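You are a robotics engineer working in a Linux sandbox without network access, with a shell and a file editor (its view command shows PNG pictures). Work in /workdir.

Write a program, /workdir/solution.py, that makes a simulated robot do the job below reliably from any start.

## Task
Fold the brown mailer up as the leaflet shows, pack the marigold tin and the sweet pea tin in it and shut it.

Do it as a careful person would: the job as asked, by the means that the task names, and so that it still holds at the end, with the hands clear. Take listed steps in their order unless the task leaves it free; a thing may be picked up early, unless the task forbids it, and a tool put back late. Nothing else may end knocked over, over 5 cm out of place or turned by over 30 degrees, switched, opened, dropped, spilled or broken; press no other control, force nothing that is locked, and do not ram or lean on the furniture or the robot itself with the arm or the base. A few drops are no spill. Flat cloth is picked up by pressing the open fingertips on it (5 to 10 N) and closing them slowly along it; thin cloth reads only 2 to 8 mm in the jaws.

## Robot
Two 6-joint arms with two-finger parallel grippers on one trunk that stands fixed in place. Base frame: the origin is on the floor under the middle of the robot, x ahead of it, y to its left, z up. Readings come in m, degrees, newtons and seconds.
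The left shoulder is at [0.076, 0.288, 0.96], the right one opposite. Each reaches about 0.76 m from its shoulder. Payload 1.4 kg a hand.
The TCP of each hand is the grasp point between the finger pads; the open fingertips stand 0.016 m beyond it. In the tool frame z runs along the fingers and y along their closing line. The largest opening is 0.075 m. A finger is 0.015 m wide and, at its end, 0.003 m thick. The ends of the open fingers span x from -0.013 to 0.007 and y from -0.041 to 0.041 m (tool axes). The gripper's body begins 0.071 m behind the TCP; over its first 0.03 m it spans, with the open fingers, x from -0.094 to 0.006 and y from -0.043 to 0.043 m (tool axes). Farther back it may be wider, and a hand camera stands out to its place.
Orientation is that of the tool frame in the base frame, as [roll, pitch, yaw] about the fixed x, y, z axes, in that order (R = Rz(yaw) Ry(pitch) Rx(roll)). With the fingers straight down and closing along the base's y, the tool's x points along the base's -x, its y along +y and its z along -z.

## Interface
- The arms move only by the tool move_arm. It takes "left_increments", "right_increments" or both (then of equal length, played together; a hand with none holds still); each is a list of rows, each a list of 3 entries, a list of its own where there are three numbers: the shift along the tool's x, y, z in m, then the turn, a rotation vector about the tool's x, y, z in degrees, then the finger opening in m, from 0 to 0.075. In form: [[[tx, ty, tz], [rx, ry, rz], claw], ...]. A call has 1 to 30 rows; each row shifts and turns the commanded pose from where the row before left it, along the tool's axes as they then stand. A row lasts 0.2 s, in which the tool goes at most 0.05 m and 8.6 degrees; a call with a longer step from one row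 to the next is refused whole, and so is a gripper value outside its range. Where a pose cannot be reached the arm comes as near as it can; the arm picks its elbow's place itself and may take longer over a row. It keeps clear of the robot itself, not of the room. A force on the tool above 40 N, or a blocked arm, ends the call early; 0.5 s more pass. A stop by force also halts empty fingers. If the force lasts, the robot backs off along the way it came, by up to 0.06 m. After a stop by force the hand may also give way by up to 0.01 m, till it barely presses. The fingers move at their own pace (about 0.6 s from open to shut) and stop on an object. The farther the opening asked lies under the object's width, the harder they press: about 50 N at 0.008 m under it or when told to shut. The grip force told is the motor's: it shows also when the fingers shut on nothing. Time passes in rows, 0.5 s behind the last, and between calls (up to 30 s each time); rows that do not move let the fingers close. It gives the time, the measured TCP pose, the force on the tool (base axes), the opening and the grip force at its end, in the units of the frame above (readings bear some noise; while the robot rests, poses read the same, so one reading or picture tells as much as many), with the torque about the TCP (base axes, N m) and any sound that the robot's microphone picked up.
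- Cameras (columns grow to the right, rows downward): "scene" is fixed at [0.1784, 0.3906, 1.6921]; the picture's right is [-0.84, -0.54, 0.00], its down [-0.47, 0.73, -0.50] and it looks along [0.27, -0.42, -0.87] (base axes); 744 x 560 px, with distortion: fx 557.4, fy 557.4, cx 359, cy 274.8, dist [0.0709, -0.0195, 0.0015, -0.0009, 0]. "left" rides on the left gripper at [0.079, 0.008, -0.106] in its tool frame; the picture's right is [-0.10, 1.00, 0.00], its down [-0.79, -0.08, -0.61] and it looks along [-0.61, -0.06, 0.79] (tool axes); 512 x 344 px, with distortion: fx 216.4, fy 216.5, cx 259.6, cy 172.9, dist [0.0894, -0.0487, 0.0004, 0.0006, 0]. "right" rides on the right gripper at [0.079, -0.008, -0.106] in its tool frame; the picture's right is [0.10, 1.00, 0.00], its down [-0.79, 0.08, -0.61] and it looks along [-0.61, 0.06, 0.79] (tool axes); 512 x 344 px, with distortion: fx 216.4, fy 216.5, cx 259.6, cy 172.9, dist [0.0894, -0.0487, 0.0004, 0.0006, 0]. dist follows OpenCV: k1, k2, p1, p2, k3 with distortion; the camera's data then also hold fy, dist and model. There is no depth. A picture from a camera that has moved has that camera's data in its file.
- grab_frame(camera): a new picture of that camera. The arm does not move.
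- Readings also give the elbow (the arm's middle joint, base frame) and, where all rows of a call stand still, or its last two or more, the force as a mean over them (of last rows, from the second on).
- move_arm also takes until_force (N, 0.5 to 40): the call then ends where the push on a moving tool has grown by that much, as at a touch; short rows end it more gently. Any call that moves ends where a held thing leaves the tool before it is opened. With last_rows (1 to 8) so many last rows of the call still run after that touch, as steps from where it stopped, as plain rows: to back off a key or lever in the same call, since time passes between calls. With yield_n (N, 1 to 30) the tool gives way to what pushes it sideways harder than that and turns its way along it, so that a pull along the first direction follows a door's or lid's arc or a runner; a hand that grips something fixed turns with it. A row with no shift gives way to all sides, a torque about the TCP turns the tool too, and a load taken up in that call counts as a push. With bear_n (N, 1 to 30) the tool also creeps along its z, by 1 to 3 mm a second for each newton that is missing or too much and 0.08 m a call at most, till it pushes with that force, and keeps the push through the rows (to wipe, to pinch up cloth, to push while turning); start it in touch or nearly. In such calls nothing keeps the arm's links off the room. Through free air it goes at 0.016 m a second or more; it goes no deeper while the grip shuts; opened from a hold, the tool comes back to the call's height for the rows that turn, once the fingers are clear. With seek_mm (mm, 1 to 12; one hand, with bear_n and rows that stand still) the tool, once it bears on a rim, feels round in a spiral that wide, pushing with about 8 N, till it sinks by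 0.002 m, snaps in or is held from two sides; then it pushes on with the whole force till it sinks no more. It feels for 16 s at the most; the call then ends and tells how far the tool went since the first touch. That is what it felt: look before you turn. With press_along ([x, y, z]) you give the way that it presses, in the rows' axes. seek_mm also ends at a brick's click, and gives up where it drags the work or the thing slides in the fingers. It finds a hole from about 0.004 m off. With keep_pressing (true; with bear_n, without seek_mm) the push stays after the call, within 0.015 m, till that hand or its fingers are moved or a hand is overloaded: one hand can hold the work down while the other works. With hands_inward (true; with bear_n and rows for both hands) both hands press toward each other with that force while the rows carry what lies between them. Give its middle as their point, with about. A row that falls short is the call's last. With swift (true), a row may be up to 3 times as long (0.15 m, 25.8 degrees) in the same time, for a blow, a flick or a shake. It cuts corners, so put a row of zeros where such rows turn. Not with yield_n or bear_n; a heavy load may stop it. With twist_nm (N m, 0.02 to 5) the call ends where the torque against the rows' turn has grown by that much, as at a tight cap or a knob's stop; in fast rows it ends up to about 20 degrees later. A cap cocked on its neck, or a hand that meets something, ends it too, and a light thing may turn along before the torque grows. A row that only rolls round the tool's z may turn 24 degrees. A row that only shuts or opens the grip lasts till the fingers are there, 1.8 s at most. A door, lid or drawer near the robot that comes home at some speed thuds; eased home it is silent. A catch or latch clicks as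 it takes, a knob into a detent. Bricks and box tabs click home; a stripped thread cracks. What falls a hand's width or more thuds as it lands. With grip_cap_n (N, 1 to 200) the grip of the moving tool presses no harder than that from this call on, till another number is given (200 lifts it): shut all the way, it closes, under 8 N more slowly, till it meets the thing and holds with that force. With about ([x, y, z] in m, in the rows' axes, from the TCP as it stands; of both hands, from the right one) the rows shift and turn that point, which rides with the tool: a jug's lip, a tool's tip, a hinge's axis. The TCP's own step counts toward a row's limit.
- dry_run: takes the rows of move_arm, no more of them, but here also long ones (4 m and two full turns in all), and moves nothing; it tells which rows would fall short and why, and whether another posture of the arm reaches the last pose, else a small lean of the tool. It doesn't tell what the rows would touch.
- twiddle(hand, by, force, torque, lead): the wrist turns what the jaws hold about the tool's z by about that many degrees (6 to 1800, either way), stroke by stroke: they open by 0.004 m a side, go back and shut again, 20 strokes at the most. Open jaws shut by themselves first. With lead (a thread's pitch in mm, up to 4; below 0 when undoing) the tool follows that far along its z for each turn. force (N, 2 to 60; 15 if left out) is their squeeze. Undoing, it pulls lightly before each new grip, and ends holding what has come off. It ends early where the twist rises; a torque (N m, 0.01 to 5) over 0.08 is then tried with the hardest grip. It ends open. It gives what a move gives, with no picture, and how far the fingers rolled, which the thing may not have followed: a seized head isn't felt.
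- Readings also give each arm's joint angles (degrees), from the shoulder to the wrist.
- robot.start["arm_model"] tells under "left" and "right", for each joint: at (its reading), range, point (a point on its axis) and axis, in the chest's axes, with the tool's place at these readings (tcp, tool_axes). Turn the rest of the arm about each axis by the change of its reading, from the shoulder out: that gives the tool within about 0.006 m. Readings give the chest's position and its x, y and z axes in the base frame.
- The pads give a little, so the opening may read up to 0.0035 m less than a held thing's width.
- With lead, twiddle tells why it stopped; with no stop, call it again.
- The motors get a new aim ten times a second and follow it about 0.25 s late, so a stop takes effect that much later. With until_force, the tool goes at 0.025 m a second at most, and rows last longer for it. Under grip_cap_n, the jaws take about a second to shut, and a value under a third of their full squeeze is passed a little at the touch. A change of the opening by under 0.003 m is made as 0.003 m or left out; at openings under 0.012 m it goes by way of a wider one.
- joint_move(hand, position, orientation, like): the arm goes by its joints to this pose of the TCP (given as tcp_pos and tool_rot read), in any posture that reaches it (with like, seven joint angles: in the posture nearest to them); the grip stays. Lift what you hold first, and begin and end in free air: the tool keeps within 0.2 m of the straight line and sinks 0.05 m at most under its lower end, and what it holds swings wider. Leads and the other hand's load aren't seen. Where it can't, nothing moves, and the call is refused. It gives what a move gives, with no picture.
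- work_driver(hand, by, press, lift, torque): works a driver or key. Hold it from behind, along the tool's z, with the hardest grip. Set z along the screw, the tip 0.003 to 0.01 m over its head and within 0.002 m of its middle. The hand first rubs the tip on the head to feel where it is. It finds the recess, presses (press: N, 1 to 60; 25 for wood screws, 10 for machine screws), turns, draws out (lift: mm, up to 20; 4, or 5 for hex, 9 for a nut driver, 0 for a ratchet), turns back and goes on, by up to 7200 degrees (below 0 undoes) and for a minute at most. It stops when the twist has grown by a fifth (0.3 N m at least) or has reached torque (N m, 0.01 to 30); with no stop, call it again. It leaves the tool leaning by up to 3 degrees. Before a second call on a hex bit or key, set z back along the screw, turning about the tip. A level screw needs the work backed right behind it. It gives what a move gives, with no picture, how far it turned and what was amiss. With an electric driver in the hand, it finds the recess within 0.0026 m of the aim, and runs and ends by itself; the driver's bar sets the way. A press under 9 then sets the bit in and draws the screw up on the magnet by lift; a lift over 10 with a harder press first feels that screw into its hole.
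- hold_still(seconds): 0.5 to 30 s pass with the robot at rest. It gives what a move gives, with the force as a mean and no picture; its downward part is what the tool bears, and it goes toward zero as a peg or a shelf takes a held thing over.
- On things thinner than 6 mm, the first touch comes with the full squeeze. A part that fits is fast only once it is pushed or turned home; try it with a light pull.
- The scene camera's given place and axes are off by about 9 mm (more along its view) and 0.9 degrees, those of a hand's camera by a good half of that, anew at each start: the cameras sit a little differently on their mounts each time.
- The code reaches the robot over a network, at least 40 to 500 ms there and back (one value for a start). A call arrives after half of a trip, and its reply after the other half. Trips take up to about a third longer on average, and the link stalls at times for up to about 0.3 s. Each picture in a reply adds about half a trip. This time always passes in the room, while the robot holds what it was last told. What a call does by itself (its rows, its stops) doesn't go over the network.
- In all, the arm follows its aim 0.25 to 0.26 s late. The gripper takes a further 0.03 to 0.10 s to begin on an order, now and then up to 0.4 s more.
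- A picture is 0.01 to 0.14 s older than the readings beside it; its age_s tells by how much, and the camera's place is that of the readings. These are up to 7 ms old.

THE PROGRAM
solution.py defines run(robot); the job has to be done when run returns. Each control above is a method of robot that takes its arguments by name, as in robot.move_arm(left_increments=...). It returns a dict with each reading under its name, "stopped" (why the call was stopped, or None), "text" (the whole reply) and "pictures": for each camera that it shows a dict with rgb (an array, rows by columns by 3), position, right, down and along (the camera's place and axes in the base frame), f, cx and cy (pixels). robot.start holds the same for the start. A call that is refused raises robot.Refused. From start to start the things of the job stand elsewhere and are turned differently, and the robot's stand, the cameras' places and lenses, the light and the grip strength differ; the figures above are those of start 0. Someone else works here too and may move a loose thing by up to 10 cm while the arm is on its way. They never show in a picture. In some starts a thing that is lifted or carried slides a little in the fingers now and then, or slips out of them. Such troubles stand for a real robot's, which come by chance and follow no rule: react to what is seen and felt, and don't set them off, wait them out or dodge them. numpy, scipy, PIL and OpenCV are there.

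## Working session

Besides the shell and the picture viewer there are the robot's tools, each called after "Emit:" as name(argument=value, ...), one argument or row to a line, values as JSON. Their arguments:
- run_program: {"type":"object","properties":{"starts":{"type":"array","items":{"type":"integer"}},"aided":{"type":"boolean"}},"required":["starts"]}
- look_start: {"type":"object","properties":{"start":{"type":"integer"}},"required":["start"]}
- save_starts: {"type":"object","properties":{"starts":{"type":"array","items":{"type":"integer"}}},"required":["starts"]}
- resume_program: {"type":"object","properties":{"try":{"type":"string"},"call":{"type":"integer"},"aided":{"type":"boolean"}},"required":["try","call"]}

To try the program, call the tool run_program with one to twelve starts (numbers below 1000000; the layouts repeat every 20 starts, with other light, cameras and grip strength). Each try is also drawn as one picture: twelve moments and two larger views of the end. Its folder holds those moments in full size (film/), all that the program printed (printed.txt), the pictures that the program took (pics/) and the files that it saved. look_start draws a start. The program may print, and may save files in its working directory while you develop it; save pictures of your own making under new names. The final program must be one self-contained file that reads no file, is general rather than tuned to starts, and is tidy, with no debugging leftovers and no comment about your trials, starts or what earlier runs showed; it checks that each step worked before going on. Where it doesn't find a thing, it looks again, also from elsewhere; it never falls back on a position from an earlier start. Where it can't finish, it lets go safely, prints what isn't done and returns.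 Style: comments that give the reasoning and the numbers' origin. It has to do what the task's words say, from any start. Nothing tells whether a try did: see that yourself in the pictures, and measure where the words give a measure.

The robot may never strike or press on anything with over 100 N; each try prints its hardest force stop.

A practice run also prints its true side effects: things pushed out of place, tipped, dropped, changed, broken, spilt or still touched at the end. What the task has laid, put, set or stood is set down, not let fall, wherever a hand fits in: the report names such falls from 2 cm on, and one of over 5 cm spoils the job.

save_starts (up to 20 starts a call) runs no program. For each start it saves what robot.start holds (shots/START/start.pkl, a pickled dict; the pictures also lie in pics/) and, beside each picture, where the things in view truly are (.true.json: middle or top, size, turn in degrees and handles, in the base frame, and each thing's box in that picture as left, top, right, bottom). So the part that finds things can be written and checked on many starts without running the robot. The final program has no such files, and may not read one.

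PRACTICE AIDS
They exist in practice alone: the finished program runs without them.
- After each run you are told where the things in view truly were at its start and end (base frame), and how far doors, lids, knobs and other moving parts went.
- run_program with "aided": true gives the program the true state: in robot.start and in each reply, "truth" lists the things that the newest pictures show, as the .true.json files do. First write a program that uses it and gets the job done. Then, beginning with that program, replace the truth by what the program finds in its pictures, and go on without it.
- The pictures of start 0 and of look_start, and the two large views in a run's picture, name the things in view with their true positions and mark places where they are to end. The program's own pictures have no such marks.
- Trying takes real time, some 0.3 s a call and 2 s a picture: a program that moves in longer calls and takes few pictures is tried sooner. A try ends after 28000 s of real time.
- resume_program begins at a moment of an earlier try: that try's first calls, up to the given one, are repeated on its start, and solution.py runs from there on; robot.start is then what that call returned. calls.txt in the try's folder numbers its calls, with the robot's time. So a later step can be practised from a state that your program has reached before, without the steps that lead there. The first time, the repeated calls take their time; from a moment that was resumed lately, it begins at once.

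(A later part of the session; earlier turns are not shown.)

```bash
cd /workdir; cat src/g_strokes.py src/h_bench.py
```

```text
FRONT, BACK = -Y, Y


def side_of(name):
    return 1 if name.startswith("right") else -1


def tilted(out, tilt):
    return turn(np.cross(Z, out), tilt)


def blend(table, count):
    """Rows of numbers filled in evenly, `count` steps from each given row to the next."""
    table = np.array(table, float)
    return [row for a, b in zip(table, table[1:]) for row in np.linspace(a, b, count + 1)[1:]]


def prise_stroke(name, edge, out, length):
    """Starts a flap that lies flat. One fingertip presses the card at the crease, the other stands on the table
    and is shut against the flap's edge; then the hand rolls about the crease and friction carries the edge up."""
    wide, press = length + 6 * NOTCH, 14 * -Z
    level = tilted(out, 3)      # the outer tip stands lower, by the card's thickness

    def key(gap, reach, swing, height=CARD, **more):
        pivot = edge + (reach - gap - FINGER) * out + height * Z
        return Key(pivot + swing @ out * (gap / 2 + FINGER), swing, gap, **more)

    rolls = [key(length - 2 * NOTCH, 0, tilted(out, -a), force=0.5 * press, angles={name: a}) for a in (3, 24, 37)]
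    return Stroke(leanings(out, range(-30, 31, 6), 0.3),
                  above=[key(wide, 6, level, 45, touching=False)], near=[key(wide, 6, level, 10)],
                  land=[key(wide, 6, level, force=press)],
                  shut=[key(wide - k * NOTCH, max(0, 6 - k * NOTCH), level, force=press) for k in range(1, 9)],
                  start=rolls[:2], lift=rolls[2:], free=[key(wide, 16, tilted(out, -37), force=0.3 * press, angles={name: 14})],
                  away=[key(wide, 16, tilted(out, -t), h, angles={name: 14}) for t, h in ((37, 12), (18, 50))])


def hold_stroke(spot, shifts):
    """Shut fingertips press the floor on the table, hard enough for some 7 N of friction."""
    above = [Key(spot + 75 * Z, touching=False)]
    return Stroke(pointings(range(0, 56, 11), shifts), above=above, near=[Key(spot + 10 * Z)],
                  press=[Key(spot), Key(spot + CARD * Z, force=-12 * Z)], away=[Key(spot + 10 * Z)] + above)


def wedge_runs(edge, out):
    """Shut fingers, laid low, slide under an edge that has been prised up."""
    key = lambda reach, height, **more: Key(edge + reach * out + (height + 2.4) * Z, tilted(out, WEDGE), **more)
    return dict(above=[key(16, 45, touching=False)], near=[key(12, 8), key(7, 0.5)], under=[key(-5, 0.5)])


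def wall_key(name, out, along, radius, angle, tilt, pushing=True, **others):
    """A fingertip on the outer face of the front or back wall."""
    angles = {name: angle, **others}
    point, way = on_panel(name, angles, along, out[1] * (53.5 + radius), FINGER)
    # The crease takes about 50 N mm to start and twice that when folded right over; past 140 degrees
    # the flat ears meet the side flaps and have to be bent back as well.
    torque = 45 + 0.35 * angle + 7 * max(angle - 138, 0)
    return Key(point, tilted(out, tilt), force=pushing * way * torque / radius, angles=angles)


def overfold_runs(name, out, along, first, others=lambda angle: {}):
    """Card springs back by up to 66 degrees, so a wall that is to stand has to go to about 150."""
    key = lambda angle, pushing: wall_key(name, out, along, 41, angle, 50, pushing, **others(angle))
    stands = {name: 91, **others(91), **{f'{side} {name} ear': -30 for side in ('left', 'right')}}
    back = [key(a, False) for a in np.linspace(155, 70, 9)]
    for left in back[-3:]:
        left.angles = stands
    clear = vec(along, 0, 0) + 90 * out
    return dict(over=[key(a, True) for a in np.linspace(first, 165, 13)], back=back,
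                away=[Key(clear + h * Z, tilted(out, 50), angles=stands, touching=False) for h in (40, 70)])


def front_stroke():
    along = 25      # beside the notch
    rise = [wall_key("front", FRONT, along, *row) for row in blend([(47, 5, WEDGE), (46, 35, WEDGE), (42, 65, 50)], 4)]
    return Stroke(leanings(FRONT, range(-30, 31, 10)), **wedge_runs(vec(along, -105.4, 0), FRONT), rise=rise,
                  **overfold_runs("front", FRONT, along, 72))


def back_stroke():
    """The back wall has no free edge. So the fingertip lifts the tuck's edge, and slides down under lid and
    wall as these get steep enough to make room for the hand."""
    rise = []
    for v, back, lid, tuck in blend([(252, 0, 0, 12), (250, 16, 15, 15), (200, 24, 22, 12), (155, 46, 21, 12),
                                     (97, 66, 8, 12)], 5):
        angles = dict(back=back, lid=lid, tuck=tuck)
        point, way = on_panel("tuck" if v > 209.8 else "lid" if v > 105.4 else "back", angles, 0, v, FINGER)
        rise.append(Key(point, tilted(BACK, WEDGE), force=way * (60 + 0.35 * back) / (v - 53.5), angles=angles))
    # In the end the lid comes to lie on the hand that holds the floor, and gives a little there.
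    lid = lambda angle: dict(lid=np.clip(132 - angle, -33, 6), tuck=np.clip(140 - angle, -14, 11))
    return Stroke(leanings(BACK, range(-30, 31, 10)), **wedge_runs(vec(0, 257, 0), BACK), rise=rise,
                  **overfold_runs("back", BACK, 0, 72, lid))


def ear_stroke(name, angles):
    """A fingertip sweeps the ear round its upright crease, and so far on that it springs back to square.

    It pushes low down and leans away from the ear: a push higher up would tip the wall in and jam the ear on the
    side flap. Behind, the hand has to come in under the lid's wing, and turns along to bring its wide side past it.
    """
    side, wall = side_of(name), -1 if "front" in name else 1

    def key(radius, angle, now, torque=0, height=None, **more):
        turned = max(angle, 0)
        height = np.interp(angle, (-40, 0, 70, 150), (20, 10, 10, 22)) if height is None else height
        point, way = on_panel(name, {**angles, name: angle}, side * (83.4 + radius), wall * (53.5 + height), 5)
        heading, tilt = (17 - 0.43 * turned, 42 + 0.08 * turned) if wall > 0 else (0.3 * turned - 35, 35)
        swing = turn(Z, side * heading) @ tilted(side * X, tilt)
        return Key(point, swing, force=way * torque / radius, angles={name: now}, **more)

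    rest = angles.get(name, 0)
    return Stroke(leanings(side * X, range(-10, 11, 5), 0.2) if wall > 0 else pointings((0, 8), cost=0.3),
                  above=[key(42, rest - 22, rest, height=72, touching=False)],
                  near=[key(40, rest - 22, rest, touching=False)],
                  over=[key(38, a, a + 10, 15 + 0.15 * a) for a in np.linspace(rest, 155, 15)],
                  back=[key(38, a, max(a + 10, 85)) for a in np.linspace(140, 55, 7)],
                  away=[key(55, 50, 85, height=h, touching=False) for h in (30, 75)])


def side_angles(side, outer, top, inner):
    """Once a side flap is upright, it holds the ears square, and they hold the front and back wall."""
    held = dict.fromkeys(("front", "back", f"{side} front ear", f"{side} back ear"), 90) if outer >= 90 else {}
    return {**held, f"{side} outer": min(outer, 90), f"{side} top": top, f"{side} inner": inner}


def flap_key(side, radius, outer, top, inner, tilt, gap=0, off=0, **more):
    """The inner fingertip on the side flap's last panel, or `off` it."""
    out, angles = side_of(side) * X, side_angles(side, outer, top, inner)
    point, way = on_panel(f"{side} inner", {**angles, f"{side} outer": outer}, out[0] * (142.7 + radius), 0, 1.2 + off)
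    swing, force = tilted(out, tilt), (off == 0) * way * (35 + 0.25 * inner) / radius
    return Key(point + swing @ out * (gap + FINGER) / 2, swing, gap, force, angles, **more)


def side_grasps(side):
    return leanings(side_of(side) * X, range(-48, 49, 6), 0.1, [(0, v, 0) for v in (-20, -10, 0, 10, 20)])


def flap_stroke(side):
    """Raises the side flap until the outer wall stands against the ears. Let go, it sinks back to about 50 degrees."""
    out, sunk = side_of(side) * X, (50, 14, 14)
    rise = blend([(45, 0, 0, 12, WEDGE), (44, 25, 6, 17, WEDGE), (42, 60, 16, 26, 45), (38, 95, 30, 30, 30)], 5)
    return Stroke(side_grasps(side), **wedge_runs(193 * out, out), rise=[flap_key(side, *row) for row in rise],
                  back=[flap_key(side, *row, off=2) for row in blend([rise[-1], (35, *sunk, 35)], 5)],
                  away=[flap_key(side, r, *sunk, 35, off=25, touching=False) for r in (35, 60)])


def roll_stroke(side, angles):
    """The inner of two open fingers rolls the flap over the ears. The jaws come down astride the wall, which takes
    the inner wall down. Shut lightly and slid down the wall, they drag its tabs into the floor's slots."""
    out, now = side_of(side) * X, [angles[f"{side} {part}"] for part in ("outer", "top", "inner")]

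    def astride(height, gap, top, inner, down=0):
        """The outer finger lies along the wall's outer face, at u = 86.5."""
        return Key((86.5 - gap / 2) * out + height * Z, gap=gap, force=-down * Z, angles=side_angles(side, 90, top, inner))

    over = blend([(27, *now, 30), (27, 92, 28, 24, 20), (27, 92, 48, 42, 5), (28, 92, 58, 52, 0)], 5)
    done = side_angles(side, 90, 90, 90)
    return Stroke(side_grasps(side), above=[flap_key(side, 70, *now, 30, 46, 25, touching=False)],
                  near=[flap_key(side, 27, *now, 30, 46, 18, touching=False)],
                  over=[flap_key(side, *row, 46) for row in over],
                  down=[astride(32, 40, 66, 62, 2), astride(15, 37, 74, 70, 2)],
                  shut=[astride(h, gap, 94 - 0.55 * gap, 94.5 - 0.65 * gap) for h, gap in ((15, 27), (24, 17), (27, 7))],
                  home=[astride(h, 6.5, 90, 90, down) for h, down in ((25, 10), (21, 14))],
                  away=[Key(83.3 * out + h * Z, gap=30, angles=done, touching=h < 50) for h in (22, 75)])


def wing_stroke(side, angles):
    """The front one of two open fingers sweeps the wing round, low down so that the lid does not fold instead.
    Then the other finger is behind the lid, and the jaws fold the wing right over."""
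    name, sign, lid = f"{side} wing", side_of(side), angles["lid"]

    def key(fold, radius, gap, give=0, height=44, off=0, **more):
        folds = {"back": 90, "lid": lid + give, name: fold}
        point, way = on_panel(name, folds, sign * (78 + radius), 105.4 + height, 1.5 + off)
        force = (off == 0 and fold < 135) * way * (35 + 0.2 * fold) / radius
        return Key(point + (gap + FINGER) / 2 * BACK, gap=gap, force=force, angles=folds, **more)

    rest = angles.get(name, 0)
    sweep = blend([(rest, 28, 48, 0, 36), (max(rest, 35), 30, 48, 14, 38), (max(rest, 65), 32, 48, 12, 42),
                   (100, 31, 48, 4, 44), (125, 29, 42, 0, 44)], 3)
    shut = [key(fold, 28, gap) for fold, gap in ((140, 22), (160, 12), (172, 6))]
    away = [Key(vec(sign * u, 40, w), gap=70, angles={name: 95}, touching=u < 120) for u, w in ((62, 92), (100, 105), (135, 135))]
    above, near = (key(rest, 28, 48, 0, 36, 18, touching=False) for _ in range(2))
    above.frame[:3, 3] += 40 * sign * X + 30 * Z
    return Stroke(leanings(BACK, [sign * lean for lean in range(-80, -49, 5)], 0), above=[above], near=[near],
                  sweep=[key(*row) for row in sweep], shut=shut, away=away)


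def tuck_stroke(angles):
    """The jaws take the tuck by its faces and bend it to 105 degrees. It must not go further: it is the tuck's
    spring against the front wall that keeps the lid shut. The lid is bent back meanwhile, which spares the wrist
    a wide swing and leaves room for packing."""
    def key(lid, tuck, radius=31, gap=CARD, **more):
        folds = dict(back=90, lid=lid, tuck=tuck)
        T = panel_poses(folds)["tuck"]
        return Key(apply(T, (0, 209.8 + radius, CARD / 2)), T[:3, :3] @ turn(X, -90), gap, angles=folds, **more)

    lid, tuck = angles["lid"], angles["tuck"]
    return Stroke(leanings(Y, range(-60, 61, 10), 0.05, [(u, 0, 0) for u in (-40, 0, 40)]),
                  above=[key(lid, tuck, 80, gap=55, touching=False)], near=[key(lid, tuck, gap=55)], shut=[key(lid, tuck)],
                  bend=[key(*row) for row in blend([(lid, tuck), (-62, 105)], 10)],
                  back=[key(*row) for row in blend([(-62, 105), (-29, 58)], 5)],
                  away=[key(-29, 58, r, gap=40, touching=r < 50) for r in (31, 80)])


def tin_stroke(spot, grasps, opening, lift):
    """Down to a tin's place and up again, with the fingertips at half its height."""
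    key = lambda height: Key(spot + (TIN_HEIGHT / 2 + height) * Z, gap=opening, touching=False)
    return Stroke(grasps, above=[key(lift)], near=[key(30), key(8)], down=[key(0)], away=[key(0), key(30), key(lift)])


def tin_grasps(axes):
    """The pads' middles, 6 mm behind the tips, lie on the tin's axis."""
    return [(grasp(R, 6 * R[:, 2] * [1, 1, 0]), 12 + 12 * R[2, 2]) for R in axes]


def tuck_key(lid, tuck, spare=6, off=0, **more):
    """The front finger on the tuck's outer face, or `off` it; the hand so tilted that the other is `spare` over the lid."""
    folds, gap, radius = dict(back=90, lid=lid, tuck=tuck), 38, 31
    point, way = on_panel("tuck", folds, 0, 209.8 + radius, 1 + off)
    swing = tilted(FRONT, np.degrees(np.arcsin((radius * sin(tuck) + spare) / gap)) + lid - 90)
    force = (off == 0) * way * np.clip(0.045 * (tuck - 55), 0, 2.3)
    return Key(point + swing @ BACK * gap / 2, swing, gap, force, folds, **more)


def lower_stroke(angles):
    """Folds the lid half down, so that it springs back to about 25 degrees and leaves room for a hand behind it."""
    def key(lid, tuck, off=0, **more):
        point = on_panel("tuck", dict(back=90, lid=lid, tuck=tuck), 0, 209.8 + 34, FINGER + off)[0]
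        return Key(point, tilted(FRONT, 0.3 * (lid + tuck) - 14), angles=dict(lid=lid, tuck=tuck), **more)

    lid, tuck = angles["lid"], angles["tuck"]
    return Stroke(leanings(FRONT, range(-40, 41, 10), 0.1), above=[key(lid, tuck, 40, touching=False)],
                  near=[key(lid, tuck, 12, touching=False)], draw=[key(*row) for row in blend([(lid, tuck), (58, tuck + 12)], 10)],
                  away=[key(a, tuck, off) for a, off in ((50, 2), (38, 2), (25, 4), (25, 45))])


def lid_stroke(angles):
    """The front one of two open fingers bends the tuck in while the other keeps the lid from rising; the tuck's edge
    clears the front wall from a bend of 102 degrees on. Once it is inside, the finger on top presses the lid home.

    At first the lid has to give way faster than the tuck, or the fingertip would slip toward the crease.
    """
    def on_top(lid, tilt, gap, off=0, down=0, **more):
        folds, swing = dict(back=90, lid=lid, tuck=180 - lid), tilted(FRONT, tilt)
        return Key(on_panel("lid", folds, 0, 195, off)[0] + swing @ FRONT * gap / 2, swing, gap, -down * Z, folds, **more)

    lid, tuck = angles["lid"], angles["tuck"]
    low = min(lid + 22, 53)
    draw = blend([(lid, tuck, 6), (low, tuck + 13, 5), (low + 2, 85, 3), (low + 4, 109, 0), (69, 109, 0)], 4)
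    return Stroke(leanings(FRONT, range(-40, 41, 10), 0.1), above=[tuck_key(lid, tuck, off=40, touching=False)],
                  near=[tuck_key(lid, tuck, off=12, touching=False)], draw=[tuck_key(*row) for row in draw],
                  press=[on_top(69, 14, 38, 0, 1), on_top(72, 8, 50, 0, 1), on_top(81, 8, 50, 0, 3), on_top(90, 8, 50, 0, 5)],
                  away=[on_top(90, 8, 50, off, touching=off < 50) for off in (0, 10, 60)])


def stop_stroke():
    """Shut fingertips stand against the back wall, so that the box cannot slide away from a push on the tuck."""
    key = lambda off, height, **more: Key(vec(0, 54.3 + off, height), **more)
    clear = [key(15, 35, touching=False), key(30, 70, touching=False)]
    return Stroke(pointings(range(11, 67, 11)), above=clear[1:], near=clear[:1], press=[key(3, 35)], away=clear)


def carry_stroke(way, sides=False):
    """The jaws take the front wall, or a finished side wall, by its faces, and slide the box along `way`,
    its poses in its present frame. With a way that goes nowhere they just hold it."""
    key = lambda height, moved=np.eye(4), gap=CARD, **more: Key((27 + height) * Z, gap=gap, moved=moved, **more)
    grasps = leanings(FRONT, range(-50, 51, 10), 0.1, [(u, -54, 0) for u in (-45, -25, 25, 45)])
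    grasps += leanings(X, range(-50, 51, 10), 0.1, [(u, v, 0) for u in (-83, 83) for v in (-25, 0)]) * sides
    return Stroke(grasps, above=[key(55, gap=40, touching=False)], near=[key(0, gap=40)], shut=[key(0)],
                  slide=[key(3, T) for T in way[:-1]] + [key(0, way[-1])],
                  away=[key(height, way[-1], gap=30, touching=height == 0) for height in (0, 55)])


def drag_stroke(way):
    """Open fingertips press an outer wall and draw the flat blank along `way`, its poses in its present frame."""
    key = lambda height, moved=np.eye(4), **more: Key(height * Z, gap=70, moved=moved, **more)
    press = -8 * Z
    return Stroke(leanings(Y, range(-30, 31, 10), 0.15, [(u, 0, 0) for u in (-112, 112)]),
                  above=[key(50, touching=False)], near=[key(10)], press=[key(CARD, force=press)],
                  slide=[key(CARD, T, force=press + 3 * unit(way[-1][:3, 3] + 1e-6)) for T in way],
                  away=[key(h, way[-1]) for h in (CARD, 10, 50)])
class Grip:
    """A stroke as one arm plays it, with the grasp that was chosen."""

    def __init__(self, bench, arm, stroke, G):
        self.bench, self.arm, self.stroke = bench, arm, stroke
        self.chosen, self.G, self.pinching = G, G @ pose(-arm.extra * Z), False

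    def poses(self, keys):
        return [self.bench.box @ key.frame @ self.G for key in keys]

    def come(self):
        first = self.stroke.keys[0]
        self.bench.travel(self.arm, self.poses([first])[0], 0 if self.pinching else first.gap)

    def play(self, run, gap=None, step=7, swing=5, **options):
        """Plays a run, given by its name or as keys."""
        keys = self.stroke.runs[run] if isinstance(run, str) else run
        gap = 0 if self.pinching else [key.gap for key in keys] if gap is None else gap
        self.arm.move(self.poses(keys), gap,
                      [self.bench.box[:3, :3] @ key.force for key in keys], step=step, swing=swing, **options)

    def pinch(self, run, force):
        """Shuts the jaws where a run ends. With a cap on their force they take about a second over it."""
        self.pinching = True
        self.play(self.stroke.runs[run][-1:], grip_cap_n=force)
        self.arm.read(self.arm.robot.hold_still(seconds=0.7))

    def take_hold(self):
        self.play("near", step=20, free=True)
        if "shut" in self.stroke.runs:
            self.pinch("shut", 20)
        else:
            self.play("press", step=3)

    def let_go(self):
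        self.pinching = False
        self.play(self.stroke.runs["away"][:1], grip_cap_n=200)
        self.play("away", step=10)

    def insist(self, run, way=None, tolerance=1.0, most=14):
        """Aims past a run's last key by what the soft arm lags, if need be only along one way."""
        key, more = self.stroke.runs[run][-1], np.zeros(3)
        for _ in range(4):
            lag = self.lag(run) if way is None else max(self.lag(run) @ way, 0) * way
            if np.linalg.norm(lag) < tolerance or np.linalg.norm(more) > most - 1:
                break
            more = (more + lag) * min(1, most / np.linalg.norm(more + lag))
            self.arm.move(self.bench.box @ pose(more) @ key.frame @ self.G, key.gap,
                          self.bench.box[:3, :3] @ key.force, step=4)

    def tip(self):
        """Where the middle between the fingertips has got to, in the box's frame."""
        return (inverse(self.bench.box) @ self.arm.pose() @ inverse(self.G))[:3, 3]

    def lag(self, run):
        return self.stroke.runs[run][-1].frame[:3, 3] - self.tip()


class Bench:
    """The two arms and what is known of the table; moves the hands about without knocking anything."""

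    def __init__(self, robot):
        self.robot = robot
        self.arms = {hand: Arm(robot, hand) for hand in ("left", "right")}
        self.arms["left"].partner, self.arms["right"].partner = self.arms["right"], self.arms["left"]
        self.box, self.angles = None, {}
        self.things, self.edge = {}, 0      # whatever else stands on the table, and the x of its near edge

    def margin(self, boxes, card):
        """How far the card keeps from other things and from the robot, and its floor from the table's edge."""
        nearest = lambda points: (boxes[:, 0, :3] @ points.T).min(1, initial=1e3) + boxes[:, 0, 3]
        return np.min([room_among(self.things.values(), boxes, card), nearest(corners("floor")) - self.edge,
                       nearest(card[card[:, 2] > 100]) - BEAM, nearest(card.mean(0)[None]) - self.edge - 25], 0)

    def rest_pose(self, arm):
        side = -arm.chain.sense
        return pose(vec(300, 530 * side, TABLE + 215), turn(Z, 20 * side) @ jaws(Y))

    def travel(self, arm, T, gap=None):
        """Through free air, straight by the joints or by the shortest detour over the table that keeps clear."""
        other, opening = arm.partner, arm.opening if gap is None else gap
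        gap = arm.gap if len(arm.load) else opening
        points = np.vstack([arm_points(other.pose(), other.gap, other.chain.balls(other.pose()))] +
                           ([] if self.box is None else [apply(self.box, card_points(self.angles))]))
        first, last = arm.aim, arm.posture(T)

        def room(poses):
            load = np.vstack([apply(T, arm.load) for T in poses])
            return min(arm_room(self.things.values(), arm, poses, gap).min(), cdist(load, points).min(initial=99),
                       *(thing.distance(load).min(initial=99) for thing in self.things.values()),
                       *(min(hand_clearance(T, gap, points), apply(T, HAND_CORNERS)[:, 2].min() - TABLE,
                             wrist_clearance(balls, points, TABLE)) for T, balls in zip(poses, arm.chain.balls(poses))))

        need = min(20, room(np.array([arm.goal(), T])) - 3)
        clear = lambda poses: arm.slack(poses).min() > -3 and room(poses) > need
        lifts = [vec(0, -a, b, c, 0, 0) for a in (0, 12, 24, 36) for b, c in ((0, 0), (-15, 15), (15, 0))]
        bound = lambda q: np.clip(q, *(arm.chain.limits + [3, -3]).T)
        rest = arm.posture(self.rest_pose(arm))
        ways = [[first, bound(first + a), *via, bound(last + b), last] for a in lifts for b in lifts for via in ([], [rest])]
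        ways.sort(key=lambda way: abs(np.diff(way, axis=0) * vec(1, 1, 1, 0.5, 0.5, 0.2)).sum())
        known = {}
        for way in ways:
            legs = [(a, b) for a, b in zip(way, way[1:]) if abs(a - b).max() > 0.01]
            for a, b in legs:
                key = (a.tobytes(), b.tobytes())
                known[key] = known[key] if key in known else clear(np.array(arm.between(a, b)))
                if not known[key]:
                    break
            else:
                arm.move([P for a, b in legs for P in arm.between(a, b)] + [T], opening, step=45, swing=8, free=True)
                return arm.make_sure()
        raise Trouble(f"there is no free way for the {arm.hand} hand")

    def park(self, arm):
        if np.linalg.norm(difference(arm.goal(), self.rest_pose(arm))) > 5:
            self.travel(arm, self.rest_pose(arm))
```

```bash
cd /workdir; cat src/i_steps.py src/l_watch.py src/m_mover.py src/n_job.py src/x_dev.py src/z1.py src/t3.py src/t2.py src/pre.py
```

```text
def floor_hold(spots):
    return hold_stroke(vec(0, 0, 0), [(u, v, 0) for u, v in spots])


def prise_step(name, angles):
    edge, out, length = PRISED[name]
    return Step(angles, prise_stroke(name, vec(*edge, 0), out, length))


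def wall_step(name, angles):
    stroke, clear = (front_stroke(), (5, 18)) if name == "front" else (back_stroke(), (-24, -36))
    return Step(angles, stroke, floor_hold(product((-35, 0, 35), clear)))


def side_hold(side):
    return floor_hold((-side_of(side) * u, v) for u in (20, 45, 65) for v in (-15, 15))


def ear_step(name, angles):
    return Step(angles, ear_stroke(name, angles), side_hold(name))


def flap_step(side, angles):
    return Step(angles, flap_stroke(side), side_hold(side))


def roll_step(side, angles):
    return Step(angles, roll_stroke(side, angles), side_hold(side))


def wing_step(side, angles):
    return Step(angles, wing_stroke(side, angles), floor_hold((-side_of(side) * u, v) for u in (0, 25, 50) for v in (-25, 0)))


def tuck_step(angles):
    return Step(angles, tuck_stroke(angles), carry_stroke([np.eye(4)], sides=True))


def pack_step(spot, hand, angles):
    axes = [jaws(turn(Z, way) @ Y, 0, lean) for way in range(0, 360, 15) for lean in range(-27, 28, 9)]
    return Step(angles, tin_stroke(vec(*spot, CARD), tin_grasps(axes), 60, 66), hands=[hand])


def lower_step(angles):
    return Step(angles, lower_stroke(angles))


def lid_step(angles):
    return Step(angles, lid_stroke(angles), stop_stroke())


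PRISED = {"left inner": ((-193, 0), -X, 50.3), "right inner": ((193, 0), X, 50.3),
          "front": ((25, -105.4), FRONT, 51.9), "tuck": ((0, 257), BACK, 47.2)}
class Watcher(Bench):
    pass


PLACES = np.array(list(product(range(225, 560, 25), range(-30, 451, 30), range(-180, 180, 15))), float)
BOXES = np.array([placed(*place) for place in PLACES])
MOVE_COST = 7       # so much merit is given up rather than move the box


def turned_near(place, other):
    """The same place, with its yaw counted so that it is within half a turn of the other's."""
    return place - 360 * np.round((place - other)[..., 2:] / 360) * Z


def haul(place, other):
    """How far apart two places of the box are; a degree counts as 3 mm."""
    return np.linalg.norm((turned_near(place, other) - other) * [1, 1, 3], axis=-1)


def line(place, other):
    return list(np.linspace(place, turned_near(other, place), int(haul(place, other) / 14) + 2)[1:])


class Mover(Watcher):
    """The arms cannot point back at their shoulders, so the box has to be turned and shifted to suit each step."""

    def outlook(self, steps):
        """What each place is worth for these steps to come, if the box is moved whenever that pays."""
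        worth = np.zeros(len(PLACES))
        for name, step in reversed(steps):
            if name not in self.charts:
                self.charts[name] = step().chart(BOXES, self)
            worth += self.charts[name] - self.charts[name].max()
            worth = np.maximum(worth - worth.max(), -MOVE_COST)
        return worth

    def way_to(self, goal):
        """Places along a free way for the box: straight, or else round one corner."""
        now, card = placement(self.box), thinned(card_points(self.angles, RIMS), 8)
        margin = min(15, self.margin(self.box[None], card)[0] - 2)
        corners = PLACES[self.margin(BOXES, card) > 15]
        for corner in [goal, *corners[np.argsort(haul(corners, now) + haul(corners, goal))[:600]]]:
            way = line(now, corner)
            way += line(way[-1], goal)
            if self.margin(np.array([placed(*place) for place in way]), card).min() > margin:
                return way
        return None

    def best_place(self, step, chart, later):
        worth = chart - chart.max() + self.outlook(later) - haul(PLACES, placement(self.box)) / 150
        for _ in range(25):
            k = worth.argmax()
            if chart[k] <= NO_GO / 2:
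                break
            plan = step.plan(BOXES[k], self)
            if plan and plan[0] > chart[k] - 4 and self.way_to(PLACES[k]):
                return PLACES[k]
            worth[haul(PLACES, PLACES[k]) < 50] -= 3       # its neighbours are likely to fail alike
            worth[k] = -np.inf
        raise Trouble("there is no place for the box where the arms can work on it")

    def arrange(self, make_step, later):
        """Returns the grips for a step, once the box lies where that step can be done."""
        goal = None
        for _ in range(10):
            step = make_step()
            chart, plan = step.chart(BOXES, self), step.plan(self.box, self)
            arrived = goal is not None and haul(placement(self.box), goal) < 25
            if plan and (arrived or plan[0] > chart.max() - MOVE_COST):
                return plan[1:]
            if goal is None or arrived:
                goal = self.best_place(step, chart, later)
            self.slide_toward(goal)
        raise Trouble("the box does not get to its place")

    def slide_toward(self, goal):
        """Slides the box as far along its way as one hand can in one go."""
        flat = self.angles.get("front", 0) < 60
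        way = [inverse(self.box) @ placed(*place) for place in self.way_to(goal) or ()]
        for count in range(len(way), 0, -max(1, len(way) // 8)):
            stroke = drag_stroke(way[:count]) if flat else carry_stroke(way[:count], self.latched == 2)
            plan = Step(self.angles, stroke).plan(self.box, self, -20)
            if plan:
                break
        else:
            raise Trouble("no hand can slide the box")
        grip = self.begin(*plan[1:])
        grip.take_hold()
        grip.play("slide", step=14 if flat else 20)
        grip.let_go()
        self.box = self.box @ way[count - 1]
        self.end(grip)

    def begin(self, grip, holder=None):
        """Brings the hands to their strokes; each checks with its own camera where the box is before it goes down."""
        self.park(grip.arm if holder else grip.arm.partner)
        if holder:
            holder.come()
            self.aim_at_box(holder.arm)
            holder.take_hold()
        grip.come()
        self.aim_at_box(grip.arm)
        return grip

    def end(self, grip, holder=None):
        if holder:
            holder.let_go()
        self.inspect()


class Job(Mover):
    def wedge(self, grip):
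        grip.play("near", step=15, free=True)
        grip.arm.settle()
        grip.play("under", step=3)

    def overfold(self, grip):
        grip.play("over")
        grip.insist("over", unit(grip.stroke.runs["over"][-1].force))
        grip.play("back")
        grip.play("away", step=12)

    def raise_wall(self, grip):
        self.wedge(grip)
        grip.play("rise")
        self.overfold(grip)

    def fold_ear(self, grip):
        grip.play("near", step=15, free=True)
        grip.arm.settle()
        self.overfold(grip)

    def raise_flap(self, grip):
        self.wedge(grip)
        grip.play("rise")
        grip.play("back")
        grip.play("away", step=12)

    def roll_flap(self, grip):
        grip.play("near", step=15, free=True)
        grip.play("over")
        grip.play("down", step=4)
        clicks = grip.arm.clicks
        grip.play("shut")
        grip.pinch("shut", 4)
        for key in grip.stroke.runs["home"]:
            if grip.arm.clicks == clicks:
                grip.play([key])
        grip.play(grip.stroke.runs["away"][:1])
        grip.let_go()

    def fold_wing(self, grip):
        grip.play("near", step=15, free=True)
        grip.arm.settle()
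        grip.play("sweep")
        grip.play("shut")
        grip.pinch("shut", 50)
        grip.let_go()

    def bend_tuck(self, grip):
        grip.play("near", step=15, free=True)
        grip.pinch("shut", 15)
        grip.play("bend", step=10, swing=7)
        grip.play("back", step=10, swing=7)
        grip.let_go()

    def pack(self, name, spot, later):
        """Takes a tin with the same lean of the hand that setting it down needs, so that it stays level."""
        place = self.things[name].place[:3, 3]
        arm = min(self.arms.values(), key=lambda arm: np.linalg.norm(arm.chain.points[0] - place))
        put = self.arrange(lambda: pack_step(spot, arm.hand, self.angles), later)[0]
        grasps = [(pose(0 * Z, turn(Z, way)) @ put.chosen, 0) for way in range(0, 360, 10)]
        picking = lambda grasps: tin_stroke(apply(inverse(self.box), self.things[name].place[:3, 3] + BOARD * Z), grasps, 75, 50)
        stroke, around = picking(grasps).among(self.angles), self.things
        self.things = {key: thing for key, thing in around.items() if key not in (name, "board")}
        G, self.things = stroke.choose(arm, self.box, self)[1], around
        if G is None:
            raise Trouble(f"the {name} is out of reach")
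        self.park(arm.partner)
        Grip(self, arm, stroke, G).come()
        pick = Grip(self, arm, picking([(G, 0)]), G)
        pick.play("near", step=15, free=True)
        arm.settle()
        pick.play("down")
        pick.pinch("down", 25)
        tin = self.things.pop(name)
        arm.load = apply(inverse(arm.pose()) @ tin.place, [(TIN_RADIUS * cos(a), TIN_RADIUS * sin(a), BOARD) for a in range(0, 360, 20)])
        pick.play("away", step=12)
        put.pinching = True
        put.come()
        self.aim_at_box(arm)
        put.play("above")
        arm.settle()
        put.play("near", step=10)
        put.play("down", step=3)
        arm.load = np.zeros((0, 3))
        put.let_go()
        self.inspect()

    def lower_lid(self, grip):
        grip.play("near", step=15, free=True)
        grip.play("draw")
        grip.play("away")

    def shut_lid(self, grip):
        grip.play("near", step=15, free=True)
        grip.arm.settle()
        grip.play("draw", step=5)
        grip.play("press", step=4)
        grip.play("away", step=12)


import pickle, base64, zlib
np.set_printoptions(precision=1, suppress=True, linewidth=200)
class Spy:
    def __init__(s, robot): s.r=robot; s.start=robot.start; s.Refused=robot.Refused; s.n=0; s.log=[]; s.pics=[]; s.truth={}; s.arms={}; s.note(robot.start); s.tag=''
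    def note(s, r):
        s.now={t['name'].replace('brown mailer ',''):t for t in r.get('truth') or []}; s.truth.update(s.now)
    def __getattr__(s, name):
        f=getattr(s.r,name)
        def g(**kw):
            r=f(**kw); s.n+=1; s.note(r)
            for l in r.get('text','').split('\n'):
                if any(w in l.lower() for w in('click','thud','sound','heard','crack')): print('SOUND',s.n,l[:150],[k for k in r if any(w in k+str(r[k] if k not in('text','pictures','truth') else '') for w in('click','thud','sound'))])
            if name=='grab_frame':
                s.pics.append(dict(cam=kw['camera'],tag=s.tag,n=s.n,pic=r['pictures'][kw['camera']],truth=dict(s.truth),fresh=list(s.now),arms={h:dict(q=a.q.copy(),told=a.told.copy(),T=a.pose(),gap=a.gap,mount=getattr(a,'mount',None)) for h,a in s.arms.items()}))
            elif name!='dry_run':
                s.log.append(dict(n=s.n,name=name,kw={k:v for k,v in kw.items() if 'incr' not in k},hand=[k[:-11] for k in kw if 'incr' in k],cmd={h:a.command.copy() for h,a in s.arms.items()},aim={h:a.aim.copy() for h,a in s.arms.items()},way={h:a.way.copy() for h,a in s.arms.items()},r={k:v for k,v in r.items() if k not in('truth','text','pictures')}))
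            return r
        return g
    def angles(s):
        return ' '.join('%s=%.0f'%(''.join(w[0] for w in n.split()),t['now']) for n,t in s.now.items() if 'now' in t and abs(t['now'])>.5)
    def box(s):
        m=s.truth['brown mailer']; return pose([m['centre'][0]*1e3,m['centre'][1]*1e3,740],turn(Z,s.yaw()))
    def yaw(s):
        y=s.truth['brown mailer']['yaw']; ys=[y]
        for n,o in(('back wall',0),('front wall',180),('left outer wall',-90),('right outer wall',90),('lid',0),('tuck flap',0)):
            if n in s.now: a=s.now[n]['axis']; ys.append(y+(np.degrees(np.arctan2(a[1],a[0]))+o-y+180)%360-180)
        return np.median(ys)
    def save(s):
        pickle.dump(s.pics,open('log.pkl','wb')); pickle.dump(s.log,open('mov.pkl','wb'))
def hand(yaw=0, lean=(0,0)):
    return from_rotvec([-lean[1],lean[0],0])@turn(Z,yaw)@np.diag([-1.,1,-1])
def tip(p,R,pt=(0,0,16)): return pose(np.array(p,float)-R@np.array(pt,float),R)
def checkpoint(R,name,obj):
    arms={h:{k:v for k,v in a.__dict__.items() if k not in('robot','chain','partner')}|{'chain':a.chain.__dict__} for h,a in R.arms.items()}
    pickle.dump(dict(n=R.n,arms=arms,obj=obj,truth=R.truth),open('ck_%s.pkl'%name,'wb')); print('CK',name,R.n)
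def restore(robot):
    ck=pickle.loads(zlib.decompress(base64.b64decode(CK))); R=Spy(robot); R.n=ck['n']; R.truth={**ck['truth'],**R.truth}
    for h,d in ck['arms'].items():
        a=Arm.__new__(Arm); a.__dict__.update(d); a.robot=R; a.push=np.r_[a.push,0,0,0][:6]; a.chain=Chain.__new__(Chain); a.chain.__dict__.update(d['chain']); R.arms[h]=a
    R.arms['left'].partner=R.arms['right']; R.arms['right'].partner=R.arms['left']
    return R,ck['obj']
def snap(R,cam,tag=''):
    R.tag=tag; return R.grab_frame(camera=cam)['pictures'][cam]
class W: pass
def mock(): return type(W.R.r).__name__=='Mock'
TN={'front':'front wall','back':'back wall','lid':'lid','tuck':'tuck flap'}
for s_ in('left','right'): TN.update({s_+' outer':s_+' outer wall',s_+' top':s_+' wall top',s_+' inner':s_+' inner wall',s_+' wing':s_+' lid wing',s_+' front ear':s_+' front ear',s_+' back ear':s_+' back ear'})
def short(n): return ''.join(w[0] for w in n.split())
def state():
    R=W.R; return ' '.join('%s=%.0f'%(short(n),R.truth[t]['now']) for n,t in TN.items() if t in R.now and abs(R.truth[t]['now']-W.last.get(n,0))>1.5 and not W.last.update({n:R.truth[t]['now']}))
def tell(g,run):
    a=g.arm; B=g.bench; d=placement(inverse(B.box)@W.K@W.R.box()); snd=[v for k,v in W.R.log[-1]['r'].items() if 'heard' in k]; k=(g.stroke.runs[run] if isinstance(run,str) else run)[-1]
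    print(W.R.n,run if isinstance(run,str) else '.','lag',np.round(k.frame[:3,3]-g.tip()),'g%.1f/%.0f'%(a.gap,a.grip),'F',np.round(B.box[:3,:3].T@a.force),state(),np.round(d) if abs(d).max()>1.5 else '',W.R.truth['brown mailer']['tilt'] or '',*snd)
_play,_come=Grip.play,Grip.come
def play_(g,run,*a,**k):
    _play(g,run,*a,**k)
    if W.loud and not(isinstance(run,str) and run in('near','away')): tell(g,run)
def come_(g): R=g.G[:3,:3]; print(g.arm.hand,'up',np.round(-R[:,2],2).tolist(),'x',np.round(R[:,0],1).tolist(),'at',np.round(apply(g.G,16*Z))); _come(g)
Grip.play,Grip.come=play_,come_; W.loud=True
class Dev(Job):
    def truth(B):
        if mock(): return
        B.box=W.K@W.R.box(); B.angles={n:W.R.truth[t]['now'] for n,t in TN.items() if t in W.R.truth}
    def aim_at_box(B,arm): snap(W.R,arm.hand,'aim'); B.truth()
    def inspect(B):
        for a in B.arms.values(): B.park(a)
        for c in('left','right','scene'): snap(W.R,c,'inspect')
        B.truth(); print('box',placement(B.box),state())
    def do(B,make,work,later=(),**guess):
        g,h=B.arrange(make,later); work(B.begin(g,h)); B.end(g,h)
        if mock(): B.angles.update({k.replace('_',' '):v for k,v in guess.items()})
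def begin(robot):
    R,obj=restore(robot); W.R=R; W.K=obj['K'] if isinstance(obj,dict) else obj@inverse(R.box())
    B=Dev.__new__(Dev); B.robot=R; B.arms=R.arms; B.charts={}; B.latched=2
    for a in R.arms.values():
        a.unsure=getattr(a,'unsure',False); a.clicks=0; a.load=np.zeros((0,3)); c=a.chain; T,up,ax=c.links(vec(0,0,0,0,90,0)); c.upright=np.array(up); c.sense=ax[0][2]; c.wrist=apply(inverse(T),vec(*c.upright[5,:2],c.upright[4,2]))
    B.box=W.K@R.box(); B.angles={n:R.truth[t]['now'] for n,t in TN.items() if t in R.truth}; W.last=dict(B.angles)
    c=lambda n:apply(W.K,np.array(R.truth[n]['centre'])*1e3)[:2]
    B.things={n:Thing(placed(*c(n),0),vec(0,0),TIN_RADIUS,BOARD+TIN_HEIGHT) for n in('marigold tin','sweet pea tin')}
    B.things['board']=Thing(placed(*c('seed tin board'),R.truth['seed tin board']['yaw']),vec(55,100),0,BOARD)
    B.things['leaflet']=Thing(placed(356+290+60,76,0),vec(60,230),0,300); B.edge=206
    return R,B,R.arms['left'],R.arms['right']
def ck(name): checkpoint(W.R,name,dict(K=W.K))
def run(robot):
    R,B,L,Rt=begin(robot); W.loud=False
    try:
        for n in('marigold tin','sweet pea tin'): B.things.pop(n)
        B.arrange(lambda:lid_step({**B.angles,'lid':25}),[]); B.do(lambda:lower_step(B.angles),B.lower_lid,lid=25); ck('lowered')
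        g,h=B.arrange(lambda:lid_step(B.angles),[]); B.begin(g,h); g.play('near',step=15,free=True); g.arm.settle(); D=g.stroke.runs['draw']
        for ks in [D[:4],D[4:8],D[8:10],D[10:12],D[12:14],D[14:]]+[[k] for k in g.stroke.runs['press']+g.stroke.runs['away'][1:]]:
            g.play(ks,step=5); snap(R,'scene'); snap(R,g.arm.hand); T=R.truth
            A=dict(back=T['back wall']['now'],lid=T['lid']['now'],tuck=T['tuck flap']['now'])
            print(R.n,np.round(list(ks[-1].angles.values())),list(A.values()),ks[-1].frame[:3,3]-g.tip(),'%.0f/%.0f'%(g.arm.gap,g.arm.grip),placement(inverse(B.box)@W.K@R.box()),g.arm.clicks)
        B.end(g,h); R.hold_still(seconds=10); snap(R,'scene'); print(R.truth['lid']['now']); ck('shut')
    finally: R.save()
def run(robot):
    R=Spy(robot); A={h:Arm(R,h) for h in('left','right')}; R.arms=A
    try:
        M=R.box(); views=[]; touches=[]; c=M[:3,3]
        for h,a in A.items():
            s=1 if h=='left' else -1
            r=R.joint_move(hand=h,position=[.3,s*.4,.92],orientation=[180,0,180]); a.read(r); a.command=pose([300,s*400,920],hand()); a.aim=a.chain.solve(a.command,a.q)[0]
        for h,a in A.items():
            s=1 if h=='left' else -1
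            tw=unit(a.chain.points[0][:2]-c[:2]); sd=vec(-tw[1],tw[0])
            for p,z,yaw,lean in(((0,0),90,0,tw*5),((0,60),50,-70,tw*10+sd*25),((80,0),50,70,tw*10-sd*25),((20,0),50,0,tw*35),((-30,100),50,-40,tw*0),((100,60),40,30,tw*10)):
                T=tip(c+vec(p[0],s*p[1],z),hand(yaw-(0 if s>0 else -20),lean))
                if a.joints_for(T,a.chain.home)[1]>1: print('unreach',h,p); continue
                a.travel(T); pic=snap(R,h,'cal')
                C,n,e=fit_flat(pic,inverse(M)@a.pose()@a.mount)
                views.append(dict(arm=a,q=a.q,camera=C,place=0,picture=pic,gap=a.gap,tips=np.array([find_fingertip(pic,x) for x in project(pic,a.mount,fingertip_marks(a.gap))])))
                (M,),res=calibrate(list(A.values()),views,[M],touches); a.aim=a.q.copy() if 0 else a.aim
                print(h,n,round(e,2),end='; ')
            a.travel(M@tip((0,0,40),M[:3,:3].T@hand()),opening=0); a.move(M@tip((0,0,12),M[:3,:3].T@hand(0,tw*0)),free=True); a.settle()
            a.move(M@tip((0,0,1.6),M[:3,:3].T@hand(0,tw*0)),push=vec(0,0,-3),step=3)
            print('touch',apply(inverse(M)@a.pose(),16*Z),a.force)
            touches.append((a,a.q,TABLE+CARD)); (M,),res=calibrate(list(A.values()),views,[M],touches)
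            print(a.extra,a.offset,difference(a.given_mount,a.mount),placement(M))
            a.move(nudge(a.goal(),vec(0,0,8,0,0,0)),step=4); a.move(nudge(a.goal(),vec(0,0,80,0,0,0)),opening=75)
            a.travel(pose([300,s*400,920],hand()))
        print(np.sqrt(((res[26:26+10*len(views)].reshape(-1,10)*vec(1,1,1,.3,.3,.3,1.5,1.5,1.5,1.5))**2).mean(0)),res[-2:]*.3); pickle.dump(([dict(v,arm=v['arm'].hand) for v in views],[(a.hand,q,z) for a,q,z in touches]),open('cal.pkl','wb'))
        checkpoint(R,'cal',M)
    finally: R.save()
import sys,glob,json; sys.path.insert(0,'/workdir/dev')
for f in sorted(glob.glob('/workdir/src/[a-w]_*.py'))+['/workdir/src/x_dev.py']: exec(compile(open(f).read(),f,'exec'))
from sheet import sheet
def start(s): return pickle.load(open(f'/workdir/shots/{s}/start.pkl','rb'))
def rdir(run): return sorted(glob.glob(f'/workdir/runs/{int(run):03d}_*'))[0] if str(run).isdigit() else sorted(glob.glob(f'/workdir/runs/{run}*'))[0]
def movs(run): return pickle.load(open(rdir(run)+'/mov.pkl','rb'))
def load(run): return pickle.load(open(rdir(run)+'/log.pkl','rb'))
class Fake:
    def __init__(s,n): s.start=start(n)
def truths(s):
    T={}
    for f in glob.glob(f'/workdir/shots/{s}/pics/*.true.json'):
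        t=json.load(open(f))
        for x in (t if isinstance(t,list) else t.get('things',t)): T[x['name']]=x
    return T
def true_box(T): m=T['brown mailer']; return placed(m['centre'][0]*1e3,m['centre'][1]*1e3,m['yaw'])
```

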